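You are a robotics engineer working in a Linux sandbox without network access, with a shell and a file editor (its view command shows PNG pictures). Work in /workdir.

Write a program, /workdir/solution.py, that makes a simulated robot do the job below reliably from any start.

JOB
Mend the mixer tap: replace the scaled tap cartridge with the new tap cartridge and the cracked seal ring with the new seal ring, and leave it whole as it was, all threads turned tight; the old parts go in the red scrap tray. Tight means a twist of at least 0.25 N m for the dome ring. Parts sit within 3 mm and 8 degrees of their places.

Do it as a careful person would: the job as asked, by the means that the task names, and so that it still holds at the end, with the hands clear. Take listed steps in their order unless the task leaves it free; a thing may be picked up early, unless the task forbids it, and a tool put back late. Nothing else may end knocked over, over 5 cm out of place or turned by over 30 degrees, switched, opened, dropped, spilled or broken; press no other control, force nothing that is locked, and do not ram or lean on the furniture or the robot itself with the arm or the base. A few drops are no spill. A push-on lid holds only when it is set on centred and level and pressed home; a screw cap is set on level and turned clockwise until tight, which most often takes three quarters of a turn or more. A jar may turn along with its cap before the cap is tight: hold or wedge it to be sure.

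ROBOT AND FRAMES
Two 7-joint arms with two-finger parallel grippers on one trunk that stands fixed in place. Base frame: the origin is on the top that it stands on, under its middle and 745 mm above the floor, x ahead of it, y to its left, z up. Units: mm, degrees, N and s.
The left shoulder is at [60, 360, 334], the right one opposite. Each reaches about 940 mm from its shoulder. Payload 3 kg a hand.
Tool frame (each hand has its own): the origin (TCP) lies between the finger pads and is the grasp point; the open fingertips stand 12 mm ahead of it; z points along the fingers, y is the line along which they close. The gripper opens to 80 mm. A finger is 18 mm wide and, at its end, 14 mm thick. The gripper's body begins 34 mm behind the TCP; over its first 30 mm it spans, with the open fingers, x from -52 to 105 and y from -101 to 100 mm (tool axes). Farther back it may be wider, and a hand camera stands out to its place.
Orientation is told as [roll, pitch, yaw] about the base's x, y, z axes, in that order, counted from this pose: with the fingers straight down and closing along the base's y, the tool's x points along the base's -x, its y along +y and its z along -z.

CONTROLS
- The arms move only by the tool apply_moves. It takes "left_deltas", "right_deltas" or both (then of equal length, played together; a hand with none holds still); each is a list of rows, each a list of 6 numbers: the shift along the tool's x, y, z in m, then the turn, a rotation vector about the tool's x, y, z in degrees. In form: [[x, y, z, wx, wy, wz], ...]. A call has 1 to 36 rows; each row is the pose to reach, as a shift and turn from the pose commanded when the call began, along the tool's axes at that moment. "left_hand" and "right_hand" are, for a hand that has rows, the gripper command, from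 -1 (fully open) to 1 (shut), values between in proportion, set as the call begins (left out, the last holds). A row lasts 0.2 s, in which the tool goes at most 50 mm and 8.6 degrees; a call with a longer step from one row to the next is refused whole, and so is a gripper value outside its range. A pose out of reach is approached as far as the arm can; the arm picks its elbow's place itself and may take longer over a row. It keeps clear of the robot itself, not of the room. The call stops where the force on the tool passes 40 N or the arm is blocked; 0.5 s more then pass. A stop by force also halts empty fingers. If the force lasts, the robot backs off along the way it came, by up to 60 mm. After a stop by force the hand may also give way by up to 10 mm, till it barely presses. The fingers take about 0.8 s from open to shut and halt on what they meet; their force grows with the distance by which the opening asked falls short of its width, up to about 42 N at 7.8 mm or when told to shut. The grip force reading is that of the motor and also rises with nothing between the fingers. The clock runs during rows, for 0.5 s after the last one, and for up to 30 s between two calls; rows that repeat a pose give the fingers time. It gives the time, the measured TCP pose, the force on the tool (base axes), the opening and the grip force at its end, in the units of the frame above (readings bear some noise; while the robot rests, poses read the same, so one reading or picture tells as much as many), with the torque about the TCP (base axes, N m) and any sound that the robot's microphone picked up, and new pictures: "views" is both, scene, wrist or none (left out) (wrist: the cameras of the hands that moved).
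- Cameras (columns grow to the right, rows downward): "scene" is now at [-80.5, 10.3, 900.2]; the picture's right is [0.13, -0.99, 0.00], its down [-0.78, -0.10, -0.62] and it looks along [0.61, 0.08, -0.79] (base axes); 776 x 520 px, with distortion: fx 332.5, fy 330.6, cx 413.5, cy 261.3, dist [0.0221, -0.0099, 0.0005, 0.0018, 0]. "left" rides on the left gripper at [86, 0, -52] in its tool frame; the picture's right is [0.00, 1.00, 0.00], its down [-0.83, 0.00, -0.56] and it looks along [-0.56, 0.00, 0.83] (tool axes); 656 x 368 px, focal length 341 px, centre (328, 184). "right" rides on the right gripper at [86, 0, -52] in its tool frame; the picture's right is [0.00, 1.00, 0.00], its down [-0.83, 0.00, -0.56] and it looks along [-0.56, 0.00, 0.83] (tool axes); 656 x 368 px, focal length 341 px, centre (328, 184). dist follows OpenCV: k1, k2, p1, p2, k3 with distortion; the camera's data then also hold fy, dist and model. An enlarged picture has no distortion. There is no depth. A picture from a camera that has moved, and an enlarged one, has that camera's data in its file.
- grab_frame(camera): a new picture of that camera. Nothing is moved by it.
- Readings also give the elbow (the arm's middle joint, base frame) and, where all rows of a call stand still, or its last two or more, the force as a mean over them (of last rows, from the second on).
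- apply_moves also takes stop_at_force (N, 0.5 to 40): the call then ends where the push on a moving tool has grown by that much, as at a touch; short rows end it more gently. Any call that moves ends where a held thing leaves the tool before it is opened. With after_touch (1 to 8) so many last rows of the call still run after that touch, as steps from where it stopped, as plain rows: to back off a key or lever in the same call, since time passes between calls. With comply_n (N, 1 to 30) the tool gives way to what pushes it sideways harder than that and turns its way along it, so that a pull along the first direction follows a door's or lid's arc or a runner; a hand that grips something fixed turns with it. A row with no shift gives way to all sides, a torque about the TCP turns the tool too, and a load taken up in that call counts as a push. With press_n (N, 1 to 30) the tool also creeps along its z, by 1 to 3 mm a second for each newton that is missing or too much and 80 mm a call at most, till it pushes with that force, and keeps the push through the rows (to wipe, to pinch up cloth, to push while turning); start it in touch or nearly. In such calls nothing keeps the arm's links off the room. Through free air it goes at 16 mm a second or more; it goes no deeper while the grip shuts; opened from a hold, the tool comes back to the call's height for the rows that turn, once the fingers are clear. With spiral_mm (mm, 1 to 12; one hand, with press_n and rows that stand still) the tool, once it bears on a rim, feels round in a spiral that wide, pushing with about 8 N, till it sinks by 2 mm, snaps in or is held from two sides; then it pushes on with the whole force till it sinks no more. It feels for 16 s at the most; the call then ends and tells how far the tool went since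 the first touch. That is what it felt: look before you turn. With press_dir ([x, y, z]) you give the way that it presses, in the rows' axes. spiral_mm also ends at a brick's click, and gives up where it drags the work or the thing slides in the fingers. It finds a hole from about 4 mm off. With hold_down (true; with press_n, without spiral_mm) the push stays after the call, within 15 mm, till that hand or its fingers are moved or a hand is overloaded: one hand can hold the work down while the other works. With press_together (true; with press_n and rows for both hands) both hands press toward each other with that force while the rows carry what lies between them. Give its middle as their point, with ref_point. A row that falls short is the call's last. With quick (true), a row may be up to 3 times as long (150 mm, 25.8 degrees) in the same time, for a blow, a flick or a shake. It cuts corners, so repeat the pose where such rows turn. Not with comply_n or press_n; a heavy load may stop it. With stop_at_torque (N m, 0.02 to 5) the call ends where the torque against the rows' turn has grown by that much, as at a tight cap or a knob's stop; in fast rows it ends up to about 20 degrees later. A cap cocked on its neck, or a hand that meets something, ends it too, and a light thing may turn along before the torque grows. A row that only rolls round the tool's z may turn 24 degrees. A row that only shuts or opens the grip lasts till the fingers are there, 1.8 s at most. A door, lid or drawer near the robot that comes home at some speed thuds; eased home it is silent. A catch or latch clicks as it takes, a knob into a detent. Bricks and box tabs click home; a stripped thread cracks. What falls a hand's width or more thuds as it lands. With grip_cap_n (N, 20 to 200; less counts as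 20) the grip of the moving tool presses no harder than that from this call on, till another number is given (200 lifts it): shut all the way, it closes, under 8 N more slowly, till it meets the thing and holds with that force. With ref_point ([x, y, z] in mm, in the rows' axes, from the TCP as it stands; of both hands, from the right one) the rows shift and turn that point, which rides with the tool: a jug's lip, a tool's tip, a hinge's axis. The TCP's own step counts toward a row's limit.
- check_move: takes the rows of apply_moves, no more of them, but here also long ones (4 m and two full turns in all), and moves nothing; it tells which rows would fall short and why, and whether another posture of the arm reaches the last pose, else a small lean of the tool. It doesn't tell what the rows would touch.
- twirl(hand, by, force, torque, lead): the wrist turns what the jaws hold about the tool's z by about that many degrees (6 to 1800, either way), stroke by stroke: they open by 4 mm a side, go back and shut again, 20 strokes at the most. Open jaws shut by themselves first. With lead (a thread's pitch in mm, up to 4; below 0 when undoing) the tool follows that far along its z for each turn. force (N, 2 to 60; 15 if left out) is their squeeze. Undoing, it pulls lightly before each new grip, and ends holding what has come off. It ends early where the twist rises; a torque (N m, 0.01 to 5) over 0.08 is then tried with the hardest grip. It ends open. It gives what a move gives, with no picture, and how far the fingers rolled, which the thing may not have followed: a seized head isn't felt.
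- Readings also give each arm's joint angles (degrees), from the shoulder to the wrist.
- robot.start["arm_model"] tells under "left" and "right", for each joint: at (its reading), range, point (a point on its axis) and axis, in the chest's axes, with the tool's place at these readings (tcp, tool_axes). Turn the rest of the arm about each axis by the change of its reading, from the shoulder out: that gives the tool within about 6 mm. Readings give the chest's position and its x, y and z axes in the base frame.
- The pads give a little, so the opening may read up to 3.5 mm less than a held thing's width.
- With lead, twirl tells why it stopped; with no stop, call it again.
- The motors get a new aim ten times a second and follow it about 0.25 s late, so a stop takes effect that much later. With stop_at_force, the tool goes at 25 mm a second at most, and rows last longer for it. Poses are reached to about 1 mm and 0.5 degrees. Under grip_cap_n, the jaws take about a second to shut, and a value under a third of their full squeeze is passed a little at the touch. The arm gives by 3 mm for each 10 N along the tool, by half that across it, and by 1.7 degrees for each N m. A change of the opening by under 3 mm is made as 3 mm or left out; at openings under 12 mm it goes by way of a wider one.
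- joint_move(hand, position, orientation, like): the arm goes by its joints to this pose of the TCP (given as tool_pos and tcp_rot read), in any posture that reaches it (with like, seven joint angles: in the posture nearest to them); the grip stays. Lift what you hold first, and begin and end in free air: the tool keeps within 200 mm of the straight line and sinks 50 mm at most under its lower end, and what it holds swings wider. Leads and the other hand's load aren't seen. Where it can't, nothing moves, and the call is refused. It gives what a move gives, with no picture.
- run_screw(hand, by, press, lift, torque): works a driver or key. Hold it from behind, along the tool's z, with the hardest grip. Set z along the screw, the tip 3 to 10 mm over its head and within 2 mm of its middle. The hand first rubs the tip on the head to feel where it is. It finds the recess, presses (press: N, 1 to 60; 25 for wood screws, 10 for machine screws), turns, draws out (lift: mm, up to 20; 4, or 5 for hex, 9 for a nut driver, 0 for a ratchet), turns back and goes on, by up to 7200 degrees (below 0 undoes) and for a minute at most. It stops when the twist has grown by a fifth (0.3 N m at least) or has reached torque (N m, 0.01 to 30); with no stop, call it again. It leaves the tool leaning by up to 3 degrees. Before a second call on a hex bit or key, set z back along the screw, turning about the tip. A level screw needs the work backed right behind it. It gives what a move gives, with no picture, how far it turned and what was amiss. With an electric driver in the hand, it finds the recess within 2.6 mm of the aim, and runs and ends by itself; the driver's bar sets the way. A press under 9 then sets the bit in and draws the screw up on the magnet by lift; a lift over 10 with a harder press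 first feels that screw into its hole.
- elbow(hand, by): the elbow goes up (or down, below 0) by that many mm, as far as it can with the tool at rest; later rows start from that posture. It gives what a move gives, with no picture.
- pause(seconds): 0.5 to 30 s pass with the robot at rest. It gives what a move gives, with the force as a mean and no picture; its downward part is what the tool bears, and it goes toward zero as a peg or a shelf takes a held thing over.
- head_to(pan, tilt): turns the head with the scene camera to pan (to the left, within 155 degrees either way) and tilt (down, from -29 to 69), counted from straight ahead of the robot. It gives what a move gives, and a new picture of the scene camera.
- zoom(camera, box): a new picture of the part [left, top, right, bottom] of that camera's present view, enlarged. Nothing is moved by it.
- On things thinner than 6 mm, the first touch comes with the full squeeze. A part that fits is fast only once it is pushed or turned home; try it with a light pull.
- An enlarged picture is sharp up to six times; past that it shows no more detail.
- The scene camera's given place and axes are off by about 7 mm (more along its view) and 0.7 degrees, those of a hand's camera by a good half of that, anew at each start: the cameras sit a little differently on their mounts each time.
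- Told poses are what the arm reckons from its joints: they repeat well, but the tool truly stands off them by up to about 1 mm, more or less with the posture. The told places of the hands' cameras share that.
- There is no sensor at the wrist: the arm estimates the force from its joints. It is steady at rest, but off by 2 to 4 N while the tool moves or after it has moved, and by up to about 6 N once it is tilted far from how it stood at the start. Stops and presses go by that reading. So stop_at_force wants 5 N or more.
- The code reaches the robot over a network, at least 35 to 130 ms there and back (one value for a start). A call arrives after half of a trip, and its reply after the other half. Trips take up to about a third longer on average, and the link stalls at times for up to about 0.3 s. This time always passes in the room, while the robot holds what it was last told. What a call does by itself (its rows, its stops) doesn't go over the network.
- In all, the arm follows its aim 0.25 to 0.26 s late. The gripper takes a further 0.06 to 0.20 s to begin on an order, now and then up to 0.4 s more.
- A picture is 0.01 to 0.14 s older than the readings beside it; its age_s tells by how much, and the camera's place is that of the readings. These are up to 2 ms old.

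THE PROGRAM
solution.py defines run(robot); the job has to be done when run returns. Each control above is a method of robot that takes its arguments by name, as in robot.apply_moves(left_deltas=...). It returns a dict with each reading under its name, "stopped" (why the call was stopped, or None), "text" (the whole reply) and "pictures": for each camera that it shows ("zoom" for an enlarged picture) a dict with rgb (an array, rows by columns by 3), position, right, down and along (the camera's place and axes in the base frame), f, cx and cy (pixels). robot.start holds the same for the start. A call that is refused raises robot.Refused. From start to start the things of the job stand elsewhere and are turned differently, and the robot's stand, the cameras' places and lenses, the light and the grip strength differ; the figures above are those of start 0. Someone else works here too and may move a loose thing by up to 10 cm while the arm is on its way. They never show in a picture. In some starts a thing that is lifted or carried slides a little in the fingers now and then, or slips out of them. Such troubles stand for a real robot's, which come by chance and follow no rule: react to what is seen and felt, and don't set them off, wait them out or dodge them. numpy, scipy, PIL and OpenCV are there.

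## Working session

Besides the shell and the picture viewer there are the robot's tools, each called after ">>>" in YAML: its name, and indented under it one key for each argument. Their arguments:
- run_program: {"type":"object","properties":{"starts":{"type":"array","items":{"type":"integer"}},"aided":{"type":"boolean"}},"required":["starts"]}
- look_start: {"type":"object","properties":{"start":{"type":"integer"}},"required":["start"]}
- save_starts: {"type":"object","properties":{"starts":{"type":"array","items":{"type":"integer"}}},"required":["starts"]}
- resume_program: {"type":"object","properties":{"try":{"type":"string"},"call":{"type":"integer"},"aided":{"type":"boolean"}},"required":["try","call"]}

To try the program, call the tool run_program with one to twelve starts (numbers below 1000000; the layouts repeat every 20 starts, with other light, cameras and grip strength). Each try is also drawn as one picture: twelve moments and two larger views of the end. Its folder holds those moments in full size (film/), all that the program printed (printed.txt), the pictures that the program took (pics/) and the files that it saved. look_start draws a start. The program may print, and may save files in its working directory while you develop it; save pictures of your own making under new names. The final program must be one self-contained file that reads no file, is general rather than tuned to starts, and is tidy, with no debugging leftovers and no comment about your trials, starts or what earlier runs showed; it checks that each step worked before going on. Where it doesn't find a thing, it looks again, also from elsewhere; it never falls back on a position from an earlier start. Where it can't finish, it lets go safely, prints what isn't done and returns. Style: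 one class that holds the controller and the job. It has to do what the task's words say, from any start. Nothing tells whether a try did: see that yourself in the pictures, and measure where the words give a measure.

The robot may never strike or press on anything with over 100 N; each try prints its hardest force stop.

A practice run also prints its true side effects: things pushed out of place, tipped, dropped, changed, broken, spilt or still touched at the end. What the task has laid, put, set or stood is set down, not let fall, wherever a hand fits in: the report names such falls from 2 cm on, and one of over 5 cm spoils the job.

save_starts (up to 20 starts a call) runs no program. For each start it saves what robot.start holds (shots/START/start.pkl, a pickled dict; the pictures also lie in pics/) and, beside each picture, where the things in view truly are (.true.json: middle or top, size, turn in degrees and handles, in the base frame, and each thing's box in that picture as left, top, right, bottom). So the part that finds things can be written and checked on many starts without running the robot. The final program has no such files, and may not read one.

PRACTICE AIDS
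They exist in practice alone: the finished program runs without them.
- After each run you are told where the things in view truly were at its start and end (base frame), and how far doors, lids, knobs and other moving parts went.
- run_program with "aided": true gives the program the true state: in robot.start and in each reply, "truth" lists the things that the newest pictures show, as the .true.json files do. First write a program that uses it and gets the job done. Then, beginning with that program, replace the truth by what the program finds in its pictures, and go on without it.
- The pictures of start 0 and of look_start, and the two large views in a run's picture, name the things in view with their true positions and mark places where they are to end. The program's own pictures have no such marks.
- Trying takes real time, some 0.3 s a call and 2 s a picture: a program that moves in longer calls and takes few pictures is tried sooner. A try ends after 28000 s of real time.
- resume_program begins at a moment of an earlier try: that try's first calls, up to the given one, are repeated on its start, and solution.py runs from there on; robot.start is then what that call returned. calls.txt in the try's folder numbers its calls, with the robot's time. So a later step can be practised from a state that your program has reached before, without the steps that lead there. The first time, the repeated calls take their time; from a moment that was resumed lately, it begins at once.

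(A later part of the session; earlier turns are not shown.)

>>> run_program:
  starts: [0,1,3,5,7,8,10,11,12,13,14,19]
  aided: true

```text
start 0: the program ran to its end; ended at 28 s after 22 calls; force stops 0; side effects: none; picture: runs/024_start0/film.png
truly, at the start (base frame, mm): tap cartridge middle [479.0, 140.0, 46.0], turned -72.0 degrees; seal ring middle [612.0, 202.0, 23.0], turned 45.0 degrees; dome ring middle [502.0, 21.0, 98.0], turned 45.0 degrees; tap lever middle [525.0, -2.0, 131.0], turned 45.0 degrees; red scrap tray top [674.0, 90.0, 16.0], turned 45.0 degrees; tap body middle [521.0, 2.0, 54.0], turned 45.0 degrees; mixer tap board middle [513.0, 11.0, 11.0], turned 45.0 degrees; scrap tray middle [674.0, 90.0, 25.0], turned 45.0 degrees; mixer tap leaflet middle [270.0, 176.0, 133.0], turned 44.0 degrees; blue pyjama top middle [421.0, 582.0, 39.0], its own corners (two of the hem, then the upper outer ends) [[609.0, 566.0, 2.0], [404.0, 769.0, 2.0], [387.0, 647.0, 47.0], [481.0, 546.0, 47.0]], the middle of its top edge [491.0, 654.0, 47.0], 43% lying open
truly, at the end (base frame, mm): tap cartridge middle [479.0, 140.0, 46.0], turned -72.0 degrees; seal ring middle [612.0, 202.0, 23.0], turned 45.0 degrees; dome ring middle [502.0, 21.0, 98.0], turned 45.0 degrees; tap lever middle [525.0, -2.0, 131.0], turned 45.0 degrees; red scrap tray top [674.0, 90.0, 16.0], turned 45.0 degrees; tap body middle [521.0, 2.0, 54.0], turned 45.0 degrees; mixer tap board middle [513.0, 11.0, 11.0], turned 45.0 degrees; mixer tap leaflet middle [270.0, 176.0, 133.0], turned 44.0 degrees; scrap tray middle [674.0, 90.0, 25.0], turned 45.0 degrees; blue pyjama top middle [421.0, 582.0, 39.0], its own corners (two of the hem, then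 the upper outer ends) [[609.0, 566.0, 2.0], [404.0, 769.0, 2.0], [387.0, 647.0, 47.0], [481.0, 546.0, 47.0]], the middle of its top edge [491.0, 654.0, 47.0], 43% lying open

start 1: the program ran to its end; ended at 28 s after 22 calls; force stops 0; side effects: none; picture: runs/024_start1/film.png
truly, at the start (base frame, mm): tap cartridge middle [568.0, 112.0, 46.0], turned -11.0 degrees; seal ring middle [612.0, 202.0, 23.0], turned 45.0 degrees; dome ring middle [502.0, 21.0, 98.0], turned 45.0 degrees; tap lever middle [525.0, -2.0, 131.0], turned 45.0 degrees; red scrap tray top [674.0, 90.0, 16.0], turned 45.0 degrees; tap body middle [521.0, 2.0, 54.0], turned 45.0 degrees; mixer tap board middle [513.0, 11.0, 11.0], turned 45.0 degrees; scrap tray middle [674.0, 90.0, 25.0], turned 45.0 degrees; mixer tap leaflet middle [263.0, 151.0, 133.0], turned 54.0 degrees
truly, at the end (base frame, mm): tap cartridge middle [568.0, 112.0, 46.0], turned -11.0 degrees; seal ring middle [612.0, 202.0, 23.0], turned 45.0 degrees; dome ring middle [502.0, 21.0, 98.0], turned 45.0 degrees; tap lever middle [525.0, -2.0, 131.0], turned 45.0 degrees; red scrap tray top [674.0, 90.0, 16.0], turned 45.0 degrees; tap body middle [521.0, 2.0, 54.0], turned 45.0 degrees; scrap tray middle [674.0, 90.0, 25.0], turned 45.0 degrees; mixer tap board middle [513.0, 11.0, 11.0], turned 45.0 degrees; mixer tap leaflet middle [263.0, 151.0, 133.0], turned 54.0 degrees

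start 3: the program ran to its end; ended at 28 s after 22 calls; force stops 1, the hardest at 40 N; side effects: none; picture: runs/024_start3/film.png
truly, at the start (base frame, mm): tap cartridge middle [547.0, 214.0, 46.0], turned -131.0 degrees; seal ring middle [612.0, 202.0, 23.0], turned 45.0 degrees; dome ring middle [502.0, 21.0, 98.0], turned 45.0 degrees; tap lever middle [525.0, -2.0, 131.0], turned 45.0 degrees; red scrap tray top [672.0, 130.0, 16.0], turned -129.0 degrees; tap body middle [521.0, 2.0, 54.0], turned 45.0 degrees; mixer tap board middle [513.0, 11.0, 11.0], turned 45.0 degrees; scrap tray middle [672.0, 130.0, 25.0], turned -129.0 degrees; mixer tap leaflet middle [260.0, 151.0, 133.0], turned 49.0 degrees; blue pyjama top middle [421.0, 582.0, 39.0], its own corners (two of the hem, then the upper outer ends) [[609.0, 566.0, 2.0], [404.0, 769.0, 2.0], [387.0, 647.0, 47.0], [481.0, 546.0, 47.0]], the middle of its top edge [491.0, 654.0, 47.0], 43% lying open
truly, at the end (base frame, mm): tap cartridge middle [547.0, 214.0, 46.0], turned -131.0 degrees; seal ring middle [612.0, 202.0, 23.0], turned 45.0 degrees; dome ring middle [502.0, 21.0, 98.0], turned 45.0 degrees; tap lever middle [525.0, -2.0, 131.0], turned 45.0 degrees; red scrap tray top [672.0, 130.0, 16.0], turned -129.0 degrees; scrap tray middle [672.0, 130.0, 25.0], turned -129.0 degrees; tap body middle [521.0, 2.0, 54.0], turned 45.0 degrees; mixer tap board middle [513.0, 11.0, 11.0], turned 45.0 degrees; mixer tap leaflet middle [260.0, 151.0, 133.0], turned 49.0 degrees; blue pyjama top middle [421.0, 582.0, 39.0], its own corners (two of the hem, then the upper outer ends) [[609.0, 566.0, 2.0], [404.0, 769.0, 2.0], [387.0, 647.0, 47.0], [481.0, 546.0, 47.0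]], the middle of its top edge [491.0, 654.0, 47.0], 43% lying open
   STOP 28.1 stopped in row 12 (right hand): the force on the tool passed its limit at 40 N (the readin

start 5: the program ran to its end; ended at 28 s after 22 calls; force stops 0; side effects: none; picture: runs/024_start5/film.png
truly, at the start (base frame, mm): tap cartridge middle [454.0, 109.0, 46.0], turned 180.0 degrees; seal ring middle [612.0, 202.0, 23.0], turned 45.0 degrees; dome ring middle [502.0, 21.0, 98.0], turned 45.0 degrees; tap lever middle [525.0, -2.0, 131.0], turned 45.0 degrees; red scrap tray top [674.0, 90.0, 16.0], turned 45.0 degrees; tap body middle [521.0, 2.0, 54.0], turned 45.0 degrees; scrap tray middle [674.0, 90.0, 25.0], turned 45.0 degrees; mixer tap board middle [513.0, 11.0, 11.0], turned 45.0 degrees
truly, at the end (base frame, mm): tap cartridge middle [454.0, 109.0, 46.0], turned 180.0 degrees; seal ring middle [612.0, 202.0, 23.0], turned 45.0 degrees; dome ring middle [502.0, 21.0, 98.0], turned 45.0 degrees; tap lever middle [525.0, -2.0, 131.0], turned 45.0 degrees; red scrap tray top [674.0, 90.0, 16.0], turned 45.0 degrees; tap body middle [521.0, 2.0, 54.0], turned 45.0 degrees; mixer tap board middle [513.0, 11.0, 11.0], turned 45.0 degrees; scrap tray middle [674.0, 90.0, 25.0], turned 45.0 degrees; mixer tap leaflet middle [273.0, 152.0, 133.0], turned 43.0 degrees

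start 7: the program ran to its end; ended at 46 s after 31 calls; force stops 0; side effects: none; picture: runs/024_start7/film.png
truly, at the start (base frame, mm): tap cartridge middle [590.0, 318.0, 18.0], turned -42.0 degrees; seal ring middle [541.0, 202.0, 23.0], turned 45.0 degrees; dome ring middle [431.0, 21.0, 98.0], turned 45.0 degrees; tap lever middle [454.0, -2.0, 131.0], turned 45.0 degrees; red scrap tray top [593.0, 69.0, 16.0], turned -134.0 degrees; mixer tap leaflet middle [240.0, 217.0, 133.0], turned 53.0 degrees; tap body middle [450.0, 2.0, 54.0], turned 45.0 degrees; scrap tray middle [593.0, 69.0, 25.0], turned -134.0 degrees; mixer tap board middle [442.0, 11.0, 11.0], turned 45.0 degrees; blue pyjama top middle [350.0, 582.0, 39.0], its own corners (two of the hem, then the upper outer ends) [[538.0, 566.0, 2.0], [334.0, 769.0, 2.0], [316.0, 647.0, 47.0], [410.0, 546.0, 47.0]], the middle of its top edge [420.0, 654.0, 47.0], 43% lying open
truly, at the end (base frame, mm): tap cartridge middle [590.0, 318.0, 18.0], turned -42.0 degrees; seal ring middle [541.0, 202.0, 23.0], turned 45.0 degrees; dome ring middle [431.0, 21.0, 98.0], turned 45.0 degrees; tap lever middle [454.0, -2.0, 131.0], turned 45.0 degrees; red scrap tray top [593.0, 69.0, 16.0], turned -134.0 degrees; tap body middle [450.0, 2.0, 54.0], turned 45.0 degrees; mixer tap board middle [442.0, 11.0, 11.0], turned 45.0 degrees; scrap tray middle [593.0, 69.0, 25.0], turned -134.0 degrees; mixer tap leaflet middle [240.0, 217.0, 133.0], turned 53.0 degrees

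start 8: the program ran to its end; ended at 27 s after 22 calls; force stops 0; side effects: none; picture: runs/024_start8/film.png
truly, at the start (base frame, mm): tap cartridge middle [454.0, 134.0, 46.0], turned -77.0 degrees; seal ring middle [541.0, 202.0, 23.0], turned 45.0 degrees; dome ring middle [431.0, 21.0, 98.0], turned 45.0 degrees; tap lever middle [454.0, -2.0, 131.0], turned 45.0 degrees; red scrap tray top [580.0, 51.0, 16.0], turned 142.0 degrees; scrap tray middle [580.0, 51.0, 25.0], turned 142.0 degrees; tap body middle [450.0, 2.0, 54.0], turned 45.0 degrees; mixer tap leaflet middle [216.0, 206.0, 133.0], turned 31.0 degrees; mixer tap board middle [442.0, 11.0, 11.0], turned 45.0 degrees
truly, at the end (base frame, mm): tap cartridge middle [454.0, 134.0, 46.0], turned -77.0 degrees; seal ring middle [541.0, 202.0, 23.0], turned 45.0 degrees; dome ring middle [431.0, 21.0, 98.0], turned 45.0 degrees; tap lever middle [454.0, -2.0, 131.0], turned 45.0 degrees; red scrap tray top [580.0, 51.0, 16.0], turned 142.0 degrees; tap body middle [450.0, 2.0, 54.0], turned 45.0 degrees; mixer tap board middle [442.0, 11.0, 11.0], turned 45.0 degrees; scrap tray middle [580.0, 51.0, 25.0], turned 142.0 degrees; mixer tap leaflet middle [216.0, 206.0, 133.0], turned 31.0 degrees

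start 10: the program ran to its end; ended at 28 s after 22 calls; force stops 0; side effects: none; picture: runs/024_start10/film.png
truly, at the start (base frame, mm): tap cartridge middle [529.0, 267.0, 46.0], turned -34.0 degrees; seal ring middle [541.0, 202.0, 23.0], turned 45.0 degrees; dome ring middle [431.0, 21.0, 98.0], turned 45.0 degrees; tap lever middle [454.0, -2.0, 131.0], turned 45.0 degrees; red scrap tray top [585.0, 115.0, 16.0], turned -125.0 degrees; tap body middle [450.0, 2.0, 54.0], turned 45.0 degrees; mixer tap board middle [442.0, 11.0, 11.0], turned 45.0 degrees; scrap tray middle [585.0, 115.0, 25.0], turned -125.0 degrees; blue pyjama top middle [350.0, 582.0, 39.0], its own corners (two of the hem, then the upper outer ends) [[538.0, 566.0, 2.0], [334.0, 769.0, 2.0], [316.0, 647.0, 47.0], [410.0, 546.0, 47.0]], the middle of its top edge [420.0, 654.0, 47.0], 43% lying open
truly, at the end (base frame, mm): tap cartridge middle [529.0, 267.0, 46.0], turned -34.0 degrees; seal ring middle [541.0, 202.0, 23.0], turned 45.0 degrees; dome ring middle [431.0, 21.0, 98.0], turned 45.0 degrees; tap lever middle [454.0, -2.0, 131.0], turned 45.0 degrees; red scrap tray top [585.0, 115.0, 16.0], turned -125.0 degrees; scrap tray middle [585.0, 115.0, 25.0], turned -125.0 degrees; tap body middle [450.0, 2.0, 54.0], turned 45.0 degrees; mixer tap board middle [442.0, 11.0, 11.0], turned 45.0 degrees; mixer tap leaflet middle [222.0, 208.0, 133.0], turned 38.0 degrees; blue pyjama top middle [350.0, 582.0, 39.0], its own corners (two of the hem, then the upper outer ends) [[538.0, 566.0, 2.0], [334.0, 769.0, 2.0], [316.0, 647.0, 47.0], [410.0, 546.0, 47.0]], the middle of its top edge [420.0, 654.0, 47.0], 43% lying open

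start 11: the program ran to its end; ended at 47 s after 31 calls; force stops 0; side effects: none; picture: runs/024_start11/film.png
truly, at the start (base frame, mm): tap cartridge middle [638.0, 252.0, 16.0], turned 136.0 degrees; seal ring middle [541.0, 202.0, 23.0], turned 45.0 degrees; dome ring middle [431.0, 21.0, 98.0], turned 45.0 degrees; tap lever middle [454.0, -2.0, 131.0], turned 45.0 degrees; red scrap tray top [603.0, 90.0, 16.0], turned 45.0 degrees; tap body middle [450.0, 2.0, 54.0], turned 45.0 degrees; scrap tray middle [603.0, 90.0, 25.0], turned 45.0 degrees; mixer tap board middle [442.0, 11.0, 11.0], turned 45.0 degrees
truly, at the end (base frame, mm): tap cartridge middle [638.0, 252.0, 16.0], turned 136.0 degrees; seal ring middle [541.0, 202.0, 23.0], turned 45.0 degrees; dome ring middle [431.0, 21.0, 98.0], turned 45.0 degrees; tap lever middle [454.0, -2.0, 131.0], turned 45.0 degrees; red scrap tray top [603.0, 90.0, 16.0], turned 45.0 degrees; tap body middle [450.0, 2.0, 54.0], turned 45.0 degrees; mixer tap board middle [442.0, 11.0, 11.0], turned 45.0 degrees; scrap tray middle [603.0, 90.0, 25.0], turned 45.0 degrees; mixer tap leaflet middle [227.0, 181.0, 133.0], turned 45.0 degrees

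start 12: the program ran to its end; ended at 48 s after 31 calls; force stops 0; side effects: none; picture: runs/024_start12/film.png
truly, at the start (base frame, mm): tap cartridge middle [692.0, 278.0, 17.0], turned -45.0 degrees; seal ring middle [612.0, 202.0, 23.0], turned 45.0 degrees; dome ring middle [502.0, 21.0, 98.0], turned 45.0 degrees; tap lever middle [525.0, -2.0, 131.0], turned 45.0 degrees; red scrap tray top [674.0, 90.0, 16.0], turned 45.0 degrees; tap body middle [521.0, 2.0, 54.0], turned 45.0 degrees; mixer tap board middle [513.0, 11.0, 11.0], turned 45.0 degrees; mixer tap leaflet middle [263.0, 130.0, 133.0], turned 51.0 degrees; blue pyjama top middle [421.0, 582.0, 39.0], its own corners (two of the hem, then the upper outer ends) [[609.0, 566.0, 2.0], [404.0, 769.0, 2.0], [387.0, 647.0, 47.0], [481.0, 546.0, 47.0]], the middle of its top edge [491.0, 654.0, 47.0], 43% lying open; scrap tray middle [674.0, 90.0, 25.0], turned 45.0 degrees
truly, at the end (base frame, mm): tap cartridge middle [692.0, 278.0, 17.0], turned -45.0 degrees; seal ring middle [612.0, 202.0, 23.0], turned 45.0 degrees; dome ring middle [502.0, 21.0, 98.0], turned 45.0 degrees; tap lever middle [525.0, -2.0, 131.0], turned 45.0 degrees; red scrap tray top [674.0, 90.0, 16.0], turned 45.0 degrees; tap body middle [521.0, 2.0, 54.0], turned 45.0 degrees; mixer tap board middle [513.0, 11.0, 11.0], turned 45.0 degrees; scrap tray middle [674.0, 90.0, 25.0], turned 45.0 degrees; mixer tap leaflet middle [263.0, 130.0, 133.0], turned 51.0 degrees

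start 13: the program ran to its end; ended at 28 s after 22 calls; force stops 0; side effects: none; picture: runs/024_start13/film.png
truly, at the start (base frame, mm): tap cartridge middle [422.0, 104.0, 46.0], turned -122.0 degrees; seal ring middle [506.0, 166.0, 23.0], turned 45.0 degrees; dome ring middle [396.0, -14.0, 98.0], turned 45.0 degrees; tap lever middle [419.0, -37.0, 131.0], turned 45.0 degrees; red scrap tray top [557.0, 55.0, 16.0], turned -154.0 degrees; scrap tray middle [557.0, 55.0, 25.0], turned -154.0 degrees; tap body middle [415.0, -33.0, 54.0], turned 45.0 degrees; mixer tap leaflet middle [217.0, 170.0, 133.0], turned 45.0 degrees; mixer tap board middle [407.0, -25.0, 11.0], turned 45.0 degrees; blue pyjama top middle [315.0, 547.0, 39.0], its own corners (two of the hem, then the upper outer ends) [[503.0, 531.0, 2.0], [298.0, 734.0, 2.0], [281.0, 611.0, 47.0], [375.0, 511.0, 47.0]], the middle of its top edge [385.0, 619.0, 47.0], 43% lying open
truly, at the end (base frame, mm): tap cartridge middle [422.0, 104.0, 46.0], turned -122.0 degrees; seal ring middle [506.0, 166.0, 23.0], turned 45.0 degrees; dome ring middle [396.0, -14.0, 98.0], turned 45.0 degrees; tap lever middle [419.0, -37.0, 131.0], turned 45.0 degrees; red scrap tray top [557.0, 55.0, 16.0], turned -154.0 degrees; tap body middle [415.0, -33.0, 54.0], turned 45.0 degrees; mixer tap board middle [407.0, -25.0, 11.0], turned 45.0 degrees; scrap tray middle [557.0, 55.0, 25.0], turned -154.0 degrees; mixer tap leaflet middle [217.0, 170.0, 133.0], turned 45.0 degrees; blue pyjama top middle [315.0, 547.0, 39.0], its own corners (two of the hem, then the upper outer ends) [[503.0, 531.0, 2.0], [298.0, 734.0, 2.0], [281.0, 611.0, 47.0], [375.0, 511.0, 47.0]], the middle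 of its top edge [385.0, 619.0, 47.0], 43% lying open

start 14: the program ran to its end; ended at 29 s after 22 calls; force stops 0; side effects: none; picture: runs/024_start14/film.png
truly, at the start (base frame, mm): tap cartridge middle [472.0, 255.0, 46.0], turned 122.0 degrees; seal ring middle [541.0, 272.0, 23.0], turned 45.0 degrees; dome ring middle [431.0, 92.0, 98.0], turned 45.0 degrees; tap lever middle [454.0, 69.0, 131.0], turned 45.0 degrees; red scrap tray top [603.0, 161.0, 16.0], turned 45.0 degrees; tap body middle [450.0, 73.0, 54.0], turned 45.0 degrees; blue pyjama top middle [350.0, 653.0, 39.0], its own corners (two of the hem, then the upper outer ends) [[538.0, 637.0, 2.0], [334.0, 840.0, 2.0], [316.0, 718.0, 47.0], [410.0, 617.0, 47.0]], the middle of its top edge [420.0, 725.0, 47.0], 43% lying open; mixer tap leaflet middle [259.0, 243.0, 133.0], turned 44.0 degrees; mixer tap board middle [442.0, 81.0, 11.0], turned 45.0 degrees; scrap tray middle [603.0, 161.0, 25.0], turned 45.0 degrees
truly, at the end (base frame, mm): tap cartridge middle [472.0, 255.0, 46.0], turned 122.0 degrees; seal ring middle [541.0, 272.0, 23.0], turned 45.0 degrees; dome ring middle [431.0, 92.0, 98.0], turned 45.0 degrees; tap lever middle [454.0, 69.0, 131.0], turned 45.0 degrees; red scrap tray top [603.0, 161.0, 16.0], turned 45.0 degrees; tap body middle [450.0, 73.0, 54.0], turned 45.0 degrees; mixer tap leaflet middle [259.0, 243.0, 133.0], turned 44.0 degrees; scrap tray middle [603.0, 161.0, 25.0], turned 45.0 degrees; mixer tap board middle [442.0, 81.0, 11.0], turned 45.0 degrees; blue pyjama top middle [350.0, 653.0, 39.0], its own corners (two of the hem, then the upper outer ends) [[538.0, 637.0, 2.0], [334.0, 840.0, 2.0], [316.0, 718.0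, 47.0], [410.0, 617.0, 47.0]], the middle of its top edge [420.0, 725.0, 47.0], 43% lying open

start 19: the program ran to its end; ended at 28 s after 22 calls; force stops 0; side effects: none; picture: runs/024_start19/film.png
truly, at the start (base frame, mm): tap cartridge middle [502.0, 156.0, 46.0], turned 30.0 degrees; seal ring middle [541.0, 202.0, 23.0], turned 45.0 degrees; dome ring middle [431.0, 21.0, 98.0], turned 45.0 degrees; tap lever middle [454.0, -2.0, 131.0], turned 45.0 degrees; red scrap tray top [603.0, 90.0, 16.0], turned 45.0 degrees; scrap tray middle [603.0, 90.0, 25.0], turned 45.0 degrees; tap body middle [450.0, 2.0, 54.0], turned 45.0 degrees; mixer tap board middle [442.0, 11.0, 11.0], turned 45.0 degrees
truly, at the end (base frame, mm): tap cartridge middle [502.0, 156.0, 46.0], turned 30.0 degrees; seal ring middle [541.0, 202.0, 23.0], turned 45.0 degrees; dome ring middle [431.0, 21.0, 98.0], turned 45.0 degrees; tap lever middle [454.0, -2.0, 131.0], turned 45.0 degrees; red scrap tray top [603.0, 90.0, 16.0], turned 45.0 degrees; scrap tray middle [603.0, 90.0, 25.0], turned 45.0 degrees; tap body middle [450.0, 2.0, 54.0], turned 45.0 degrees; mixer tap board middle [442.0, 11.0, 11.0], turned 45.0 degrees; mixer tap leaflet middle [252.0, 175.0, 133.0], turned 42.0 degrees
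```

```bash
cd /workdir && ls runs/024_start3/film | tail -3; cat > dev/data.py <<'EOF'
import pickle, cv2, numpy as np, glob
def load(run):
    L = pickle.load(open(f'/workdir/runs/{run}/log.pkl', 'rb'))
    for e in L: e['P']['rgb'] = cv2.imdecode(e['P']['rgb'], 1)
    return L
def mont(ims, cols, out='/workdir/v.png', scale=1.0):
    h = max(i.shape[0] for i in ims); w = max(i.shape[1] for i in ims)
    rows = (len(ims) + cols - 1)//cols
    M = np.zeros((rows*h, cols*w, 3), np.uint8)
    for k, i in enumerate(ims):
        if i.ndim == 2: i = np.dstack([i]*3)
        M[k//cols*h:k//cols*h+i.shape[0], k%cols*w:k%cols*w+i.shape[1]] = i
    if scale != 1: M = cv2.resize(M, None, fx=scale, fy=scale, interpolation=cv2.INTER_AREA if scale < 1 else cv2.INTER_CUBIC)
    cv2.imwrite(out, M[..., ::-1])
EOF
cd dev && python -c "
from data import *
L=load('024_start3'); f=sorted(glob.glob('/workdir/runs/024_start3/film/*'))[-1]
mont([e['P']['rgb'] for e in L[1:]]+[cv2.resize(cv2.imread(f)[...,::-1],(550,368))],3)"
```

```text
09_24s.png
10_28s.png
11_28s.png
```

View /workdir/v.png

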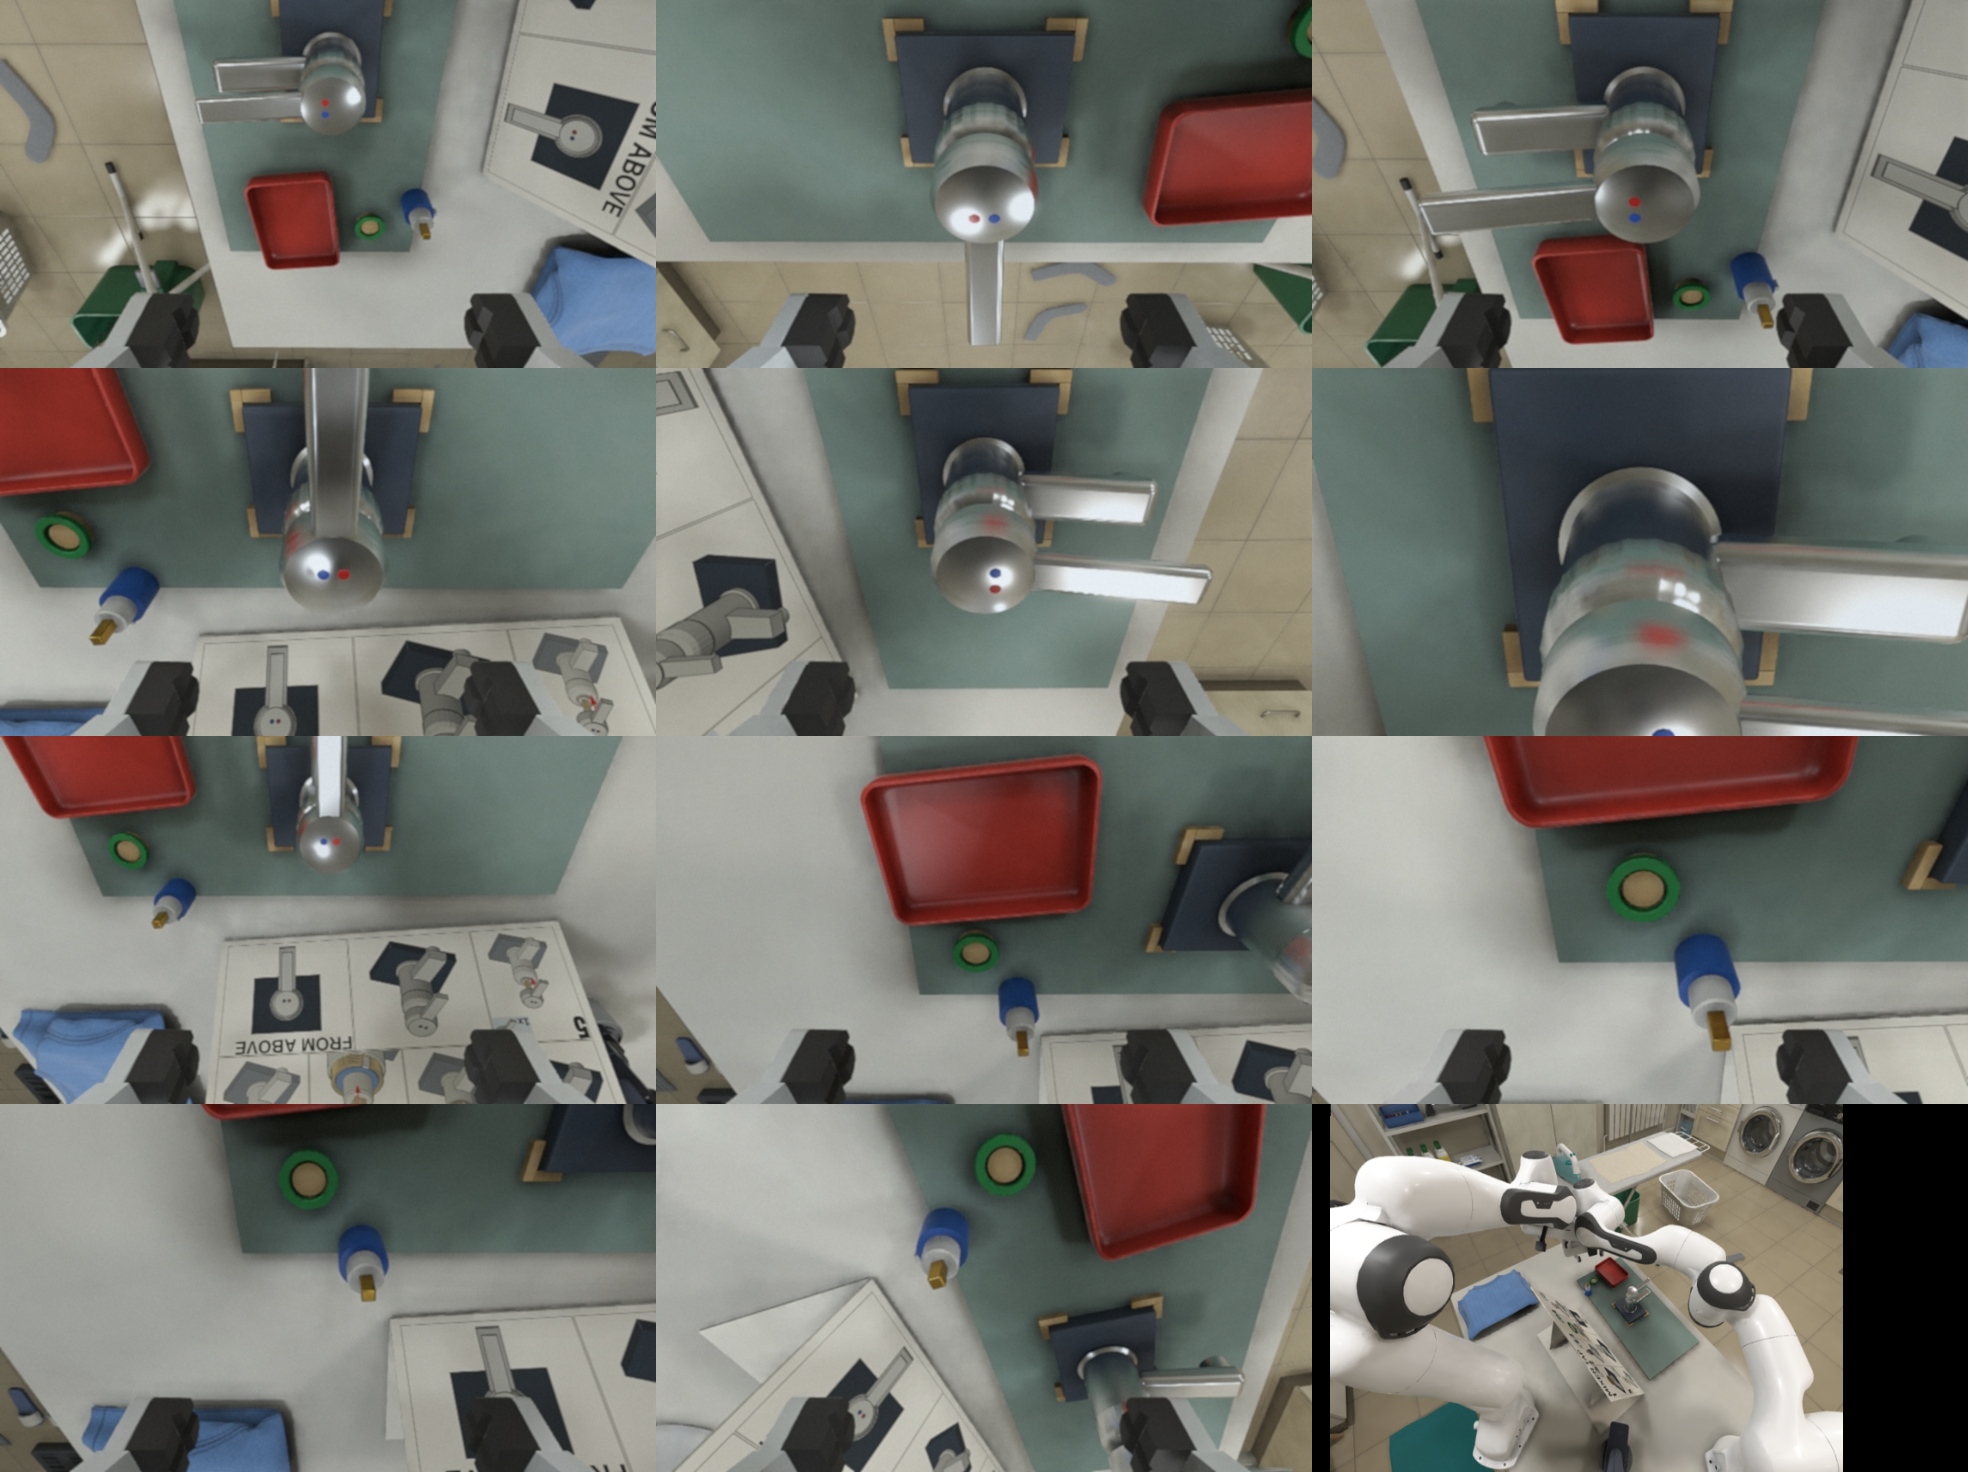

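```bash
cd /workdir/dev && python -c "
from data import *
ims=[]
for s in (0,1,3,5,8,10,13,14,19,7,11,12):
    L=load(f'024_start{s}')
    for e in L:
        if e['tag'] in('cart135','cart225','lying-135','lying-45'):
            P=e['P']; v=np.array(e['truth']['tap cartridge']['centre'])-P['position']; z=v@P['along']; u=int(328+P['f']*(v@P['right'])/z); w=int(184+P['f']*(v@P['down'])/z)
            k=55 if 'cart' in e['tag'] else 80
            im=cv2.resize(P['rgb'][max(0,w-k):w+k,u-k:u+k],(300,300),interpolation=cv2.INTER_CUBIC)
            cv2.putText(im,f\"{s} {e['tag']} key{e['truth']['tap cartridge']['yaw']-90:.0f}\",(2,14),0,.5,(255,255,0),1); ims.append(im)
mont(ims,6)"
```

```text
(no output)
```

View /workdir/v.png

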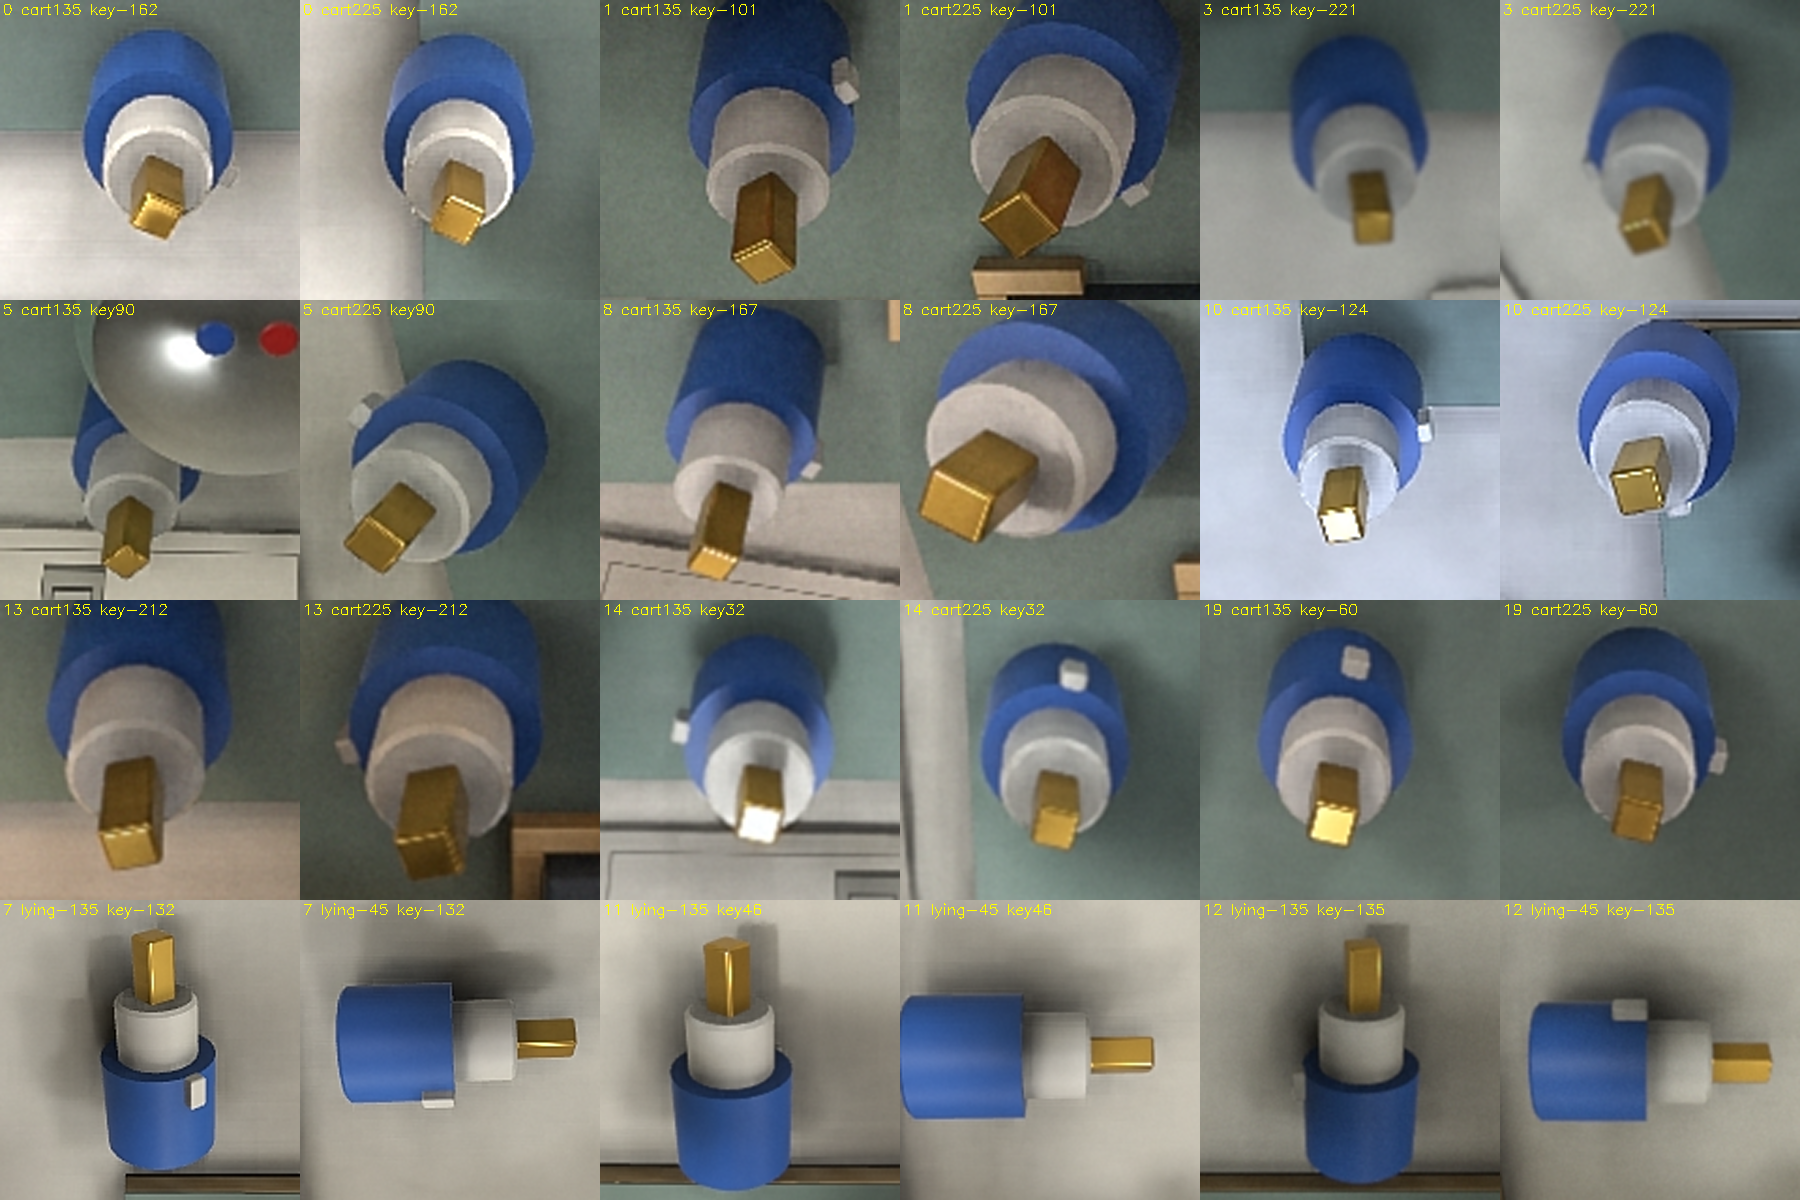

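```bash
cd /workdir/dev && python -c "
from data import *
L=load('024_start0'); L2=load('024_start19')
g=lambda L,t:[e for e in L if e['tag']==t][0]['P']['rgb']
mont([cv2.resize(g(L,'tap-45')[0:200,200:460],None,fx=3.6,fy=3.6,interpolation=cv2.INTER_CUBIC), cv2.resize(g(L2,'tap135')[0:200,200:460],None,fx=3.6,fy=3.6,interpolation=cv2.INTER_CUBIC),cv2.resize(g(L,'zoom225'),None,fx=1.42,fy=1.42,interpolation=cv2.INTER_CUBIC),cv2.resize(g(L,'tray')[20:260,180:656],None,fx=1.96,fy=1.96,interpolation=cv2.INTER_CUBIC)],2)
print([e for e in L if e['tag']=='tray'][0]['truth'])
"
```

```text
{'tap cartridge': {'name': 'tap cartridge', 'centre': [479.0, 140.0, 46.0], 'size': [35.0, 38.0, 68.0], 'yaw': -72.0, 'tilt': 0, 'foot_top_z': [12.0, 80.0]}, 'seal ring': {'name': 'seal ring', 'centre': [612.0, 202.0, 23.0], 'size': [37.0, 37.0, 6.0], 'yaw': 45.0, 'tilt': 0, 'foot_top_z': [20.0, 26.0]}, 'dome ring': {'name': 'dome ring', 'centre': [502.0, 21.0, 98.0], 'size': [49.0, 49.0, 24.0], 'yaw': 45.0, 'tilt': 0, 'foot_top_z': [86.0, 110.0]}, 'tap lever': {'name': 'tap lever', 'centre': [525.0, -2.0, 131.0], 'size': [45.0, 110.0, 32.0], 'yaw': 45.0, 'tilt': 0, 'foot_top_z': [115.0, 147.0]}, 'red scrap tray': {'name': 'red scrap tray', 'top': [674.0, 90.0, 16.0], 'size': [130.0, 90.0], 'yaw': 45.0}, 'tap body': {'name': 'tap body', 'centre': [521.0, 2.0, 54.0], 'size': [110.0, 143.0, 84.0], 'yaw': 45.0, 'tilt': 0, 'foot_top_z': [12.0, 96.0]}, 'mixer tap board': {'name': 'mixer tap board', 'centre': [513.0, 11.0, 11.0], 'size': [520.0, 250.0, 22.0], 'yaw': 45.0, 'tilt': 0, 'foot_top_z': [0.0, 23.0]}, 'scrap tray': {'name': 'scrap tray', 'centre': [674.0, 90.0, 25.0], 'size': [140.0, 100.0, 25.0], 'yaw': 45.0, 'tilt': 0, 'foot_top_z': [12.0, 37.0]}, 'mixer tap leaflet': {'name': 'mixer tap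 leaflet', 'centre': [270.0, 176.0, 133.0], 'size': [420.0, 193.0, 265.0], 'yaw': 44.0, 'tilt': 0, 'foot_top_z': [0.0, 265.0]}, 'blue pyjama top': {'name': 'blue pyjama top', 'centre': [421.0, 582.0, 39.0], 'corners': [[253.0, 618.0, 14.0], [462.0, 411.0, 16.0], [609.0, 566.0, 2.0], [404.0, 769.0, 2.0]], 'top_z': 56.0, 'own_corners': [[609.0, 566.0, 2.0], [404.0, 769.0, 2.0], [387.0, 647.0, 47.0], [481.0, 546.0, 47.0]], 'lies_open': 0.43, 'neck': [491.0, 654.0, 47.0]}}
```

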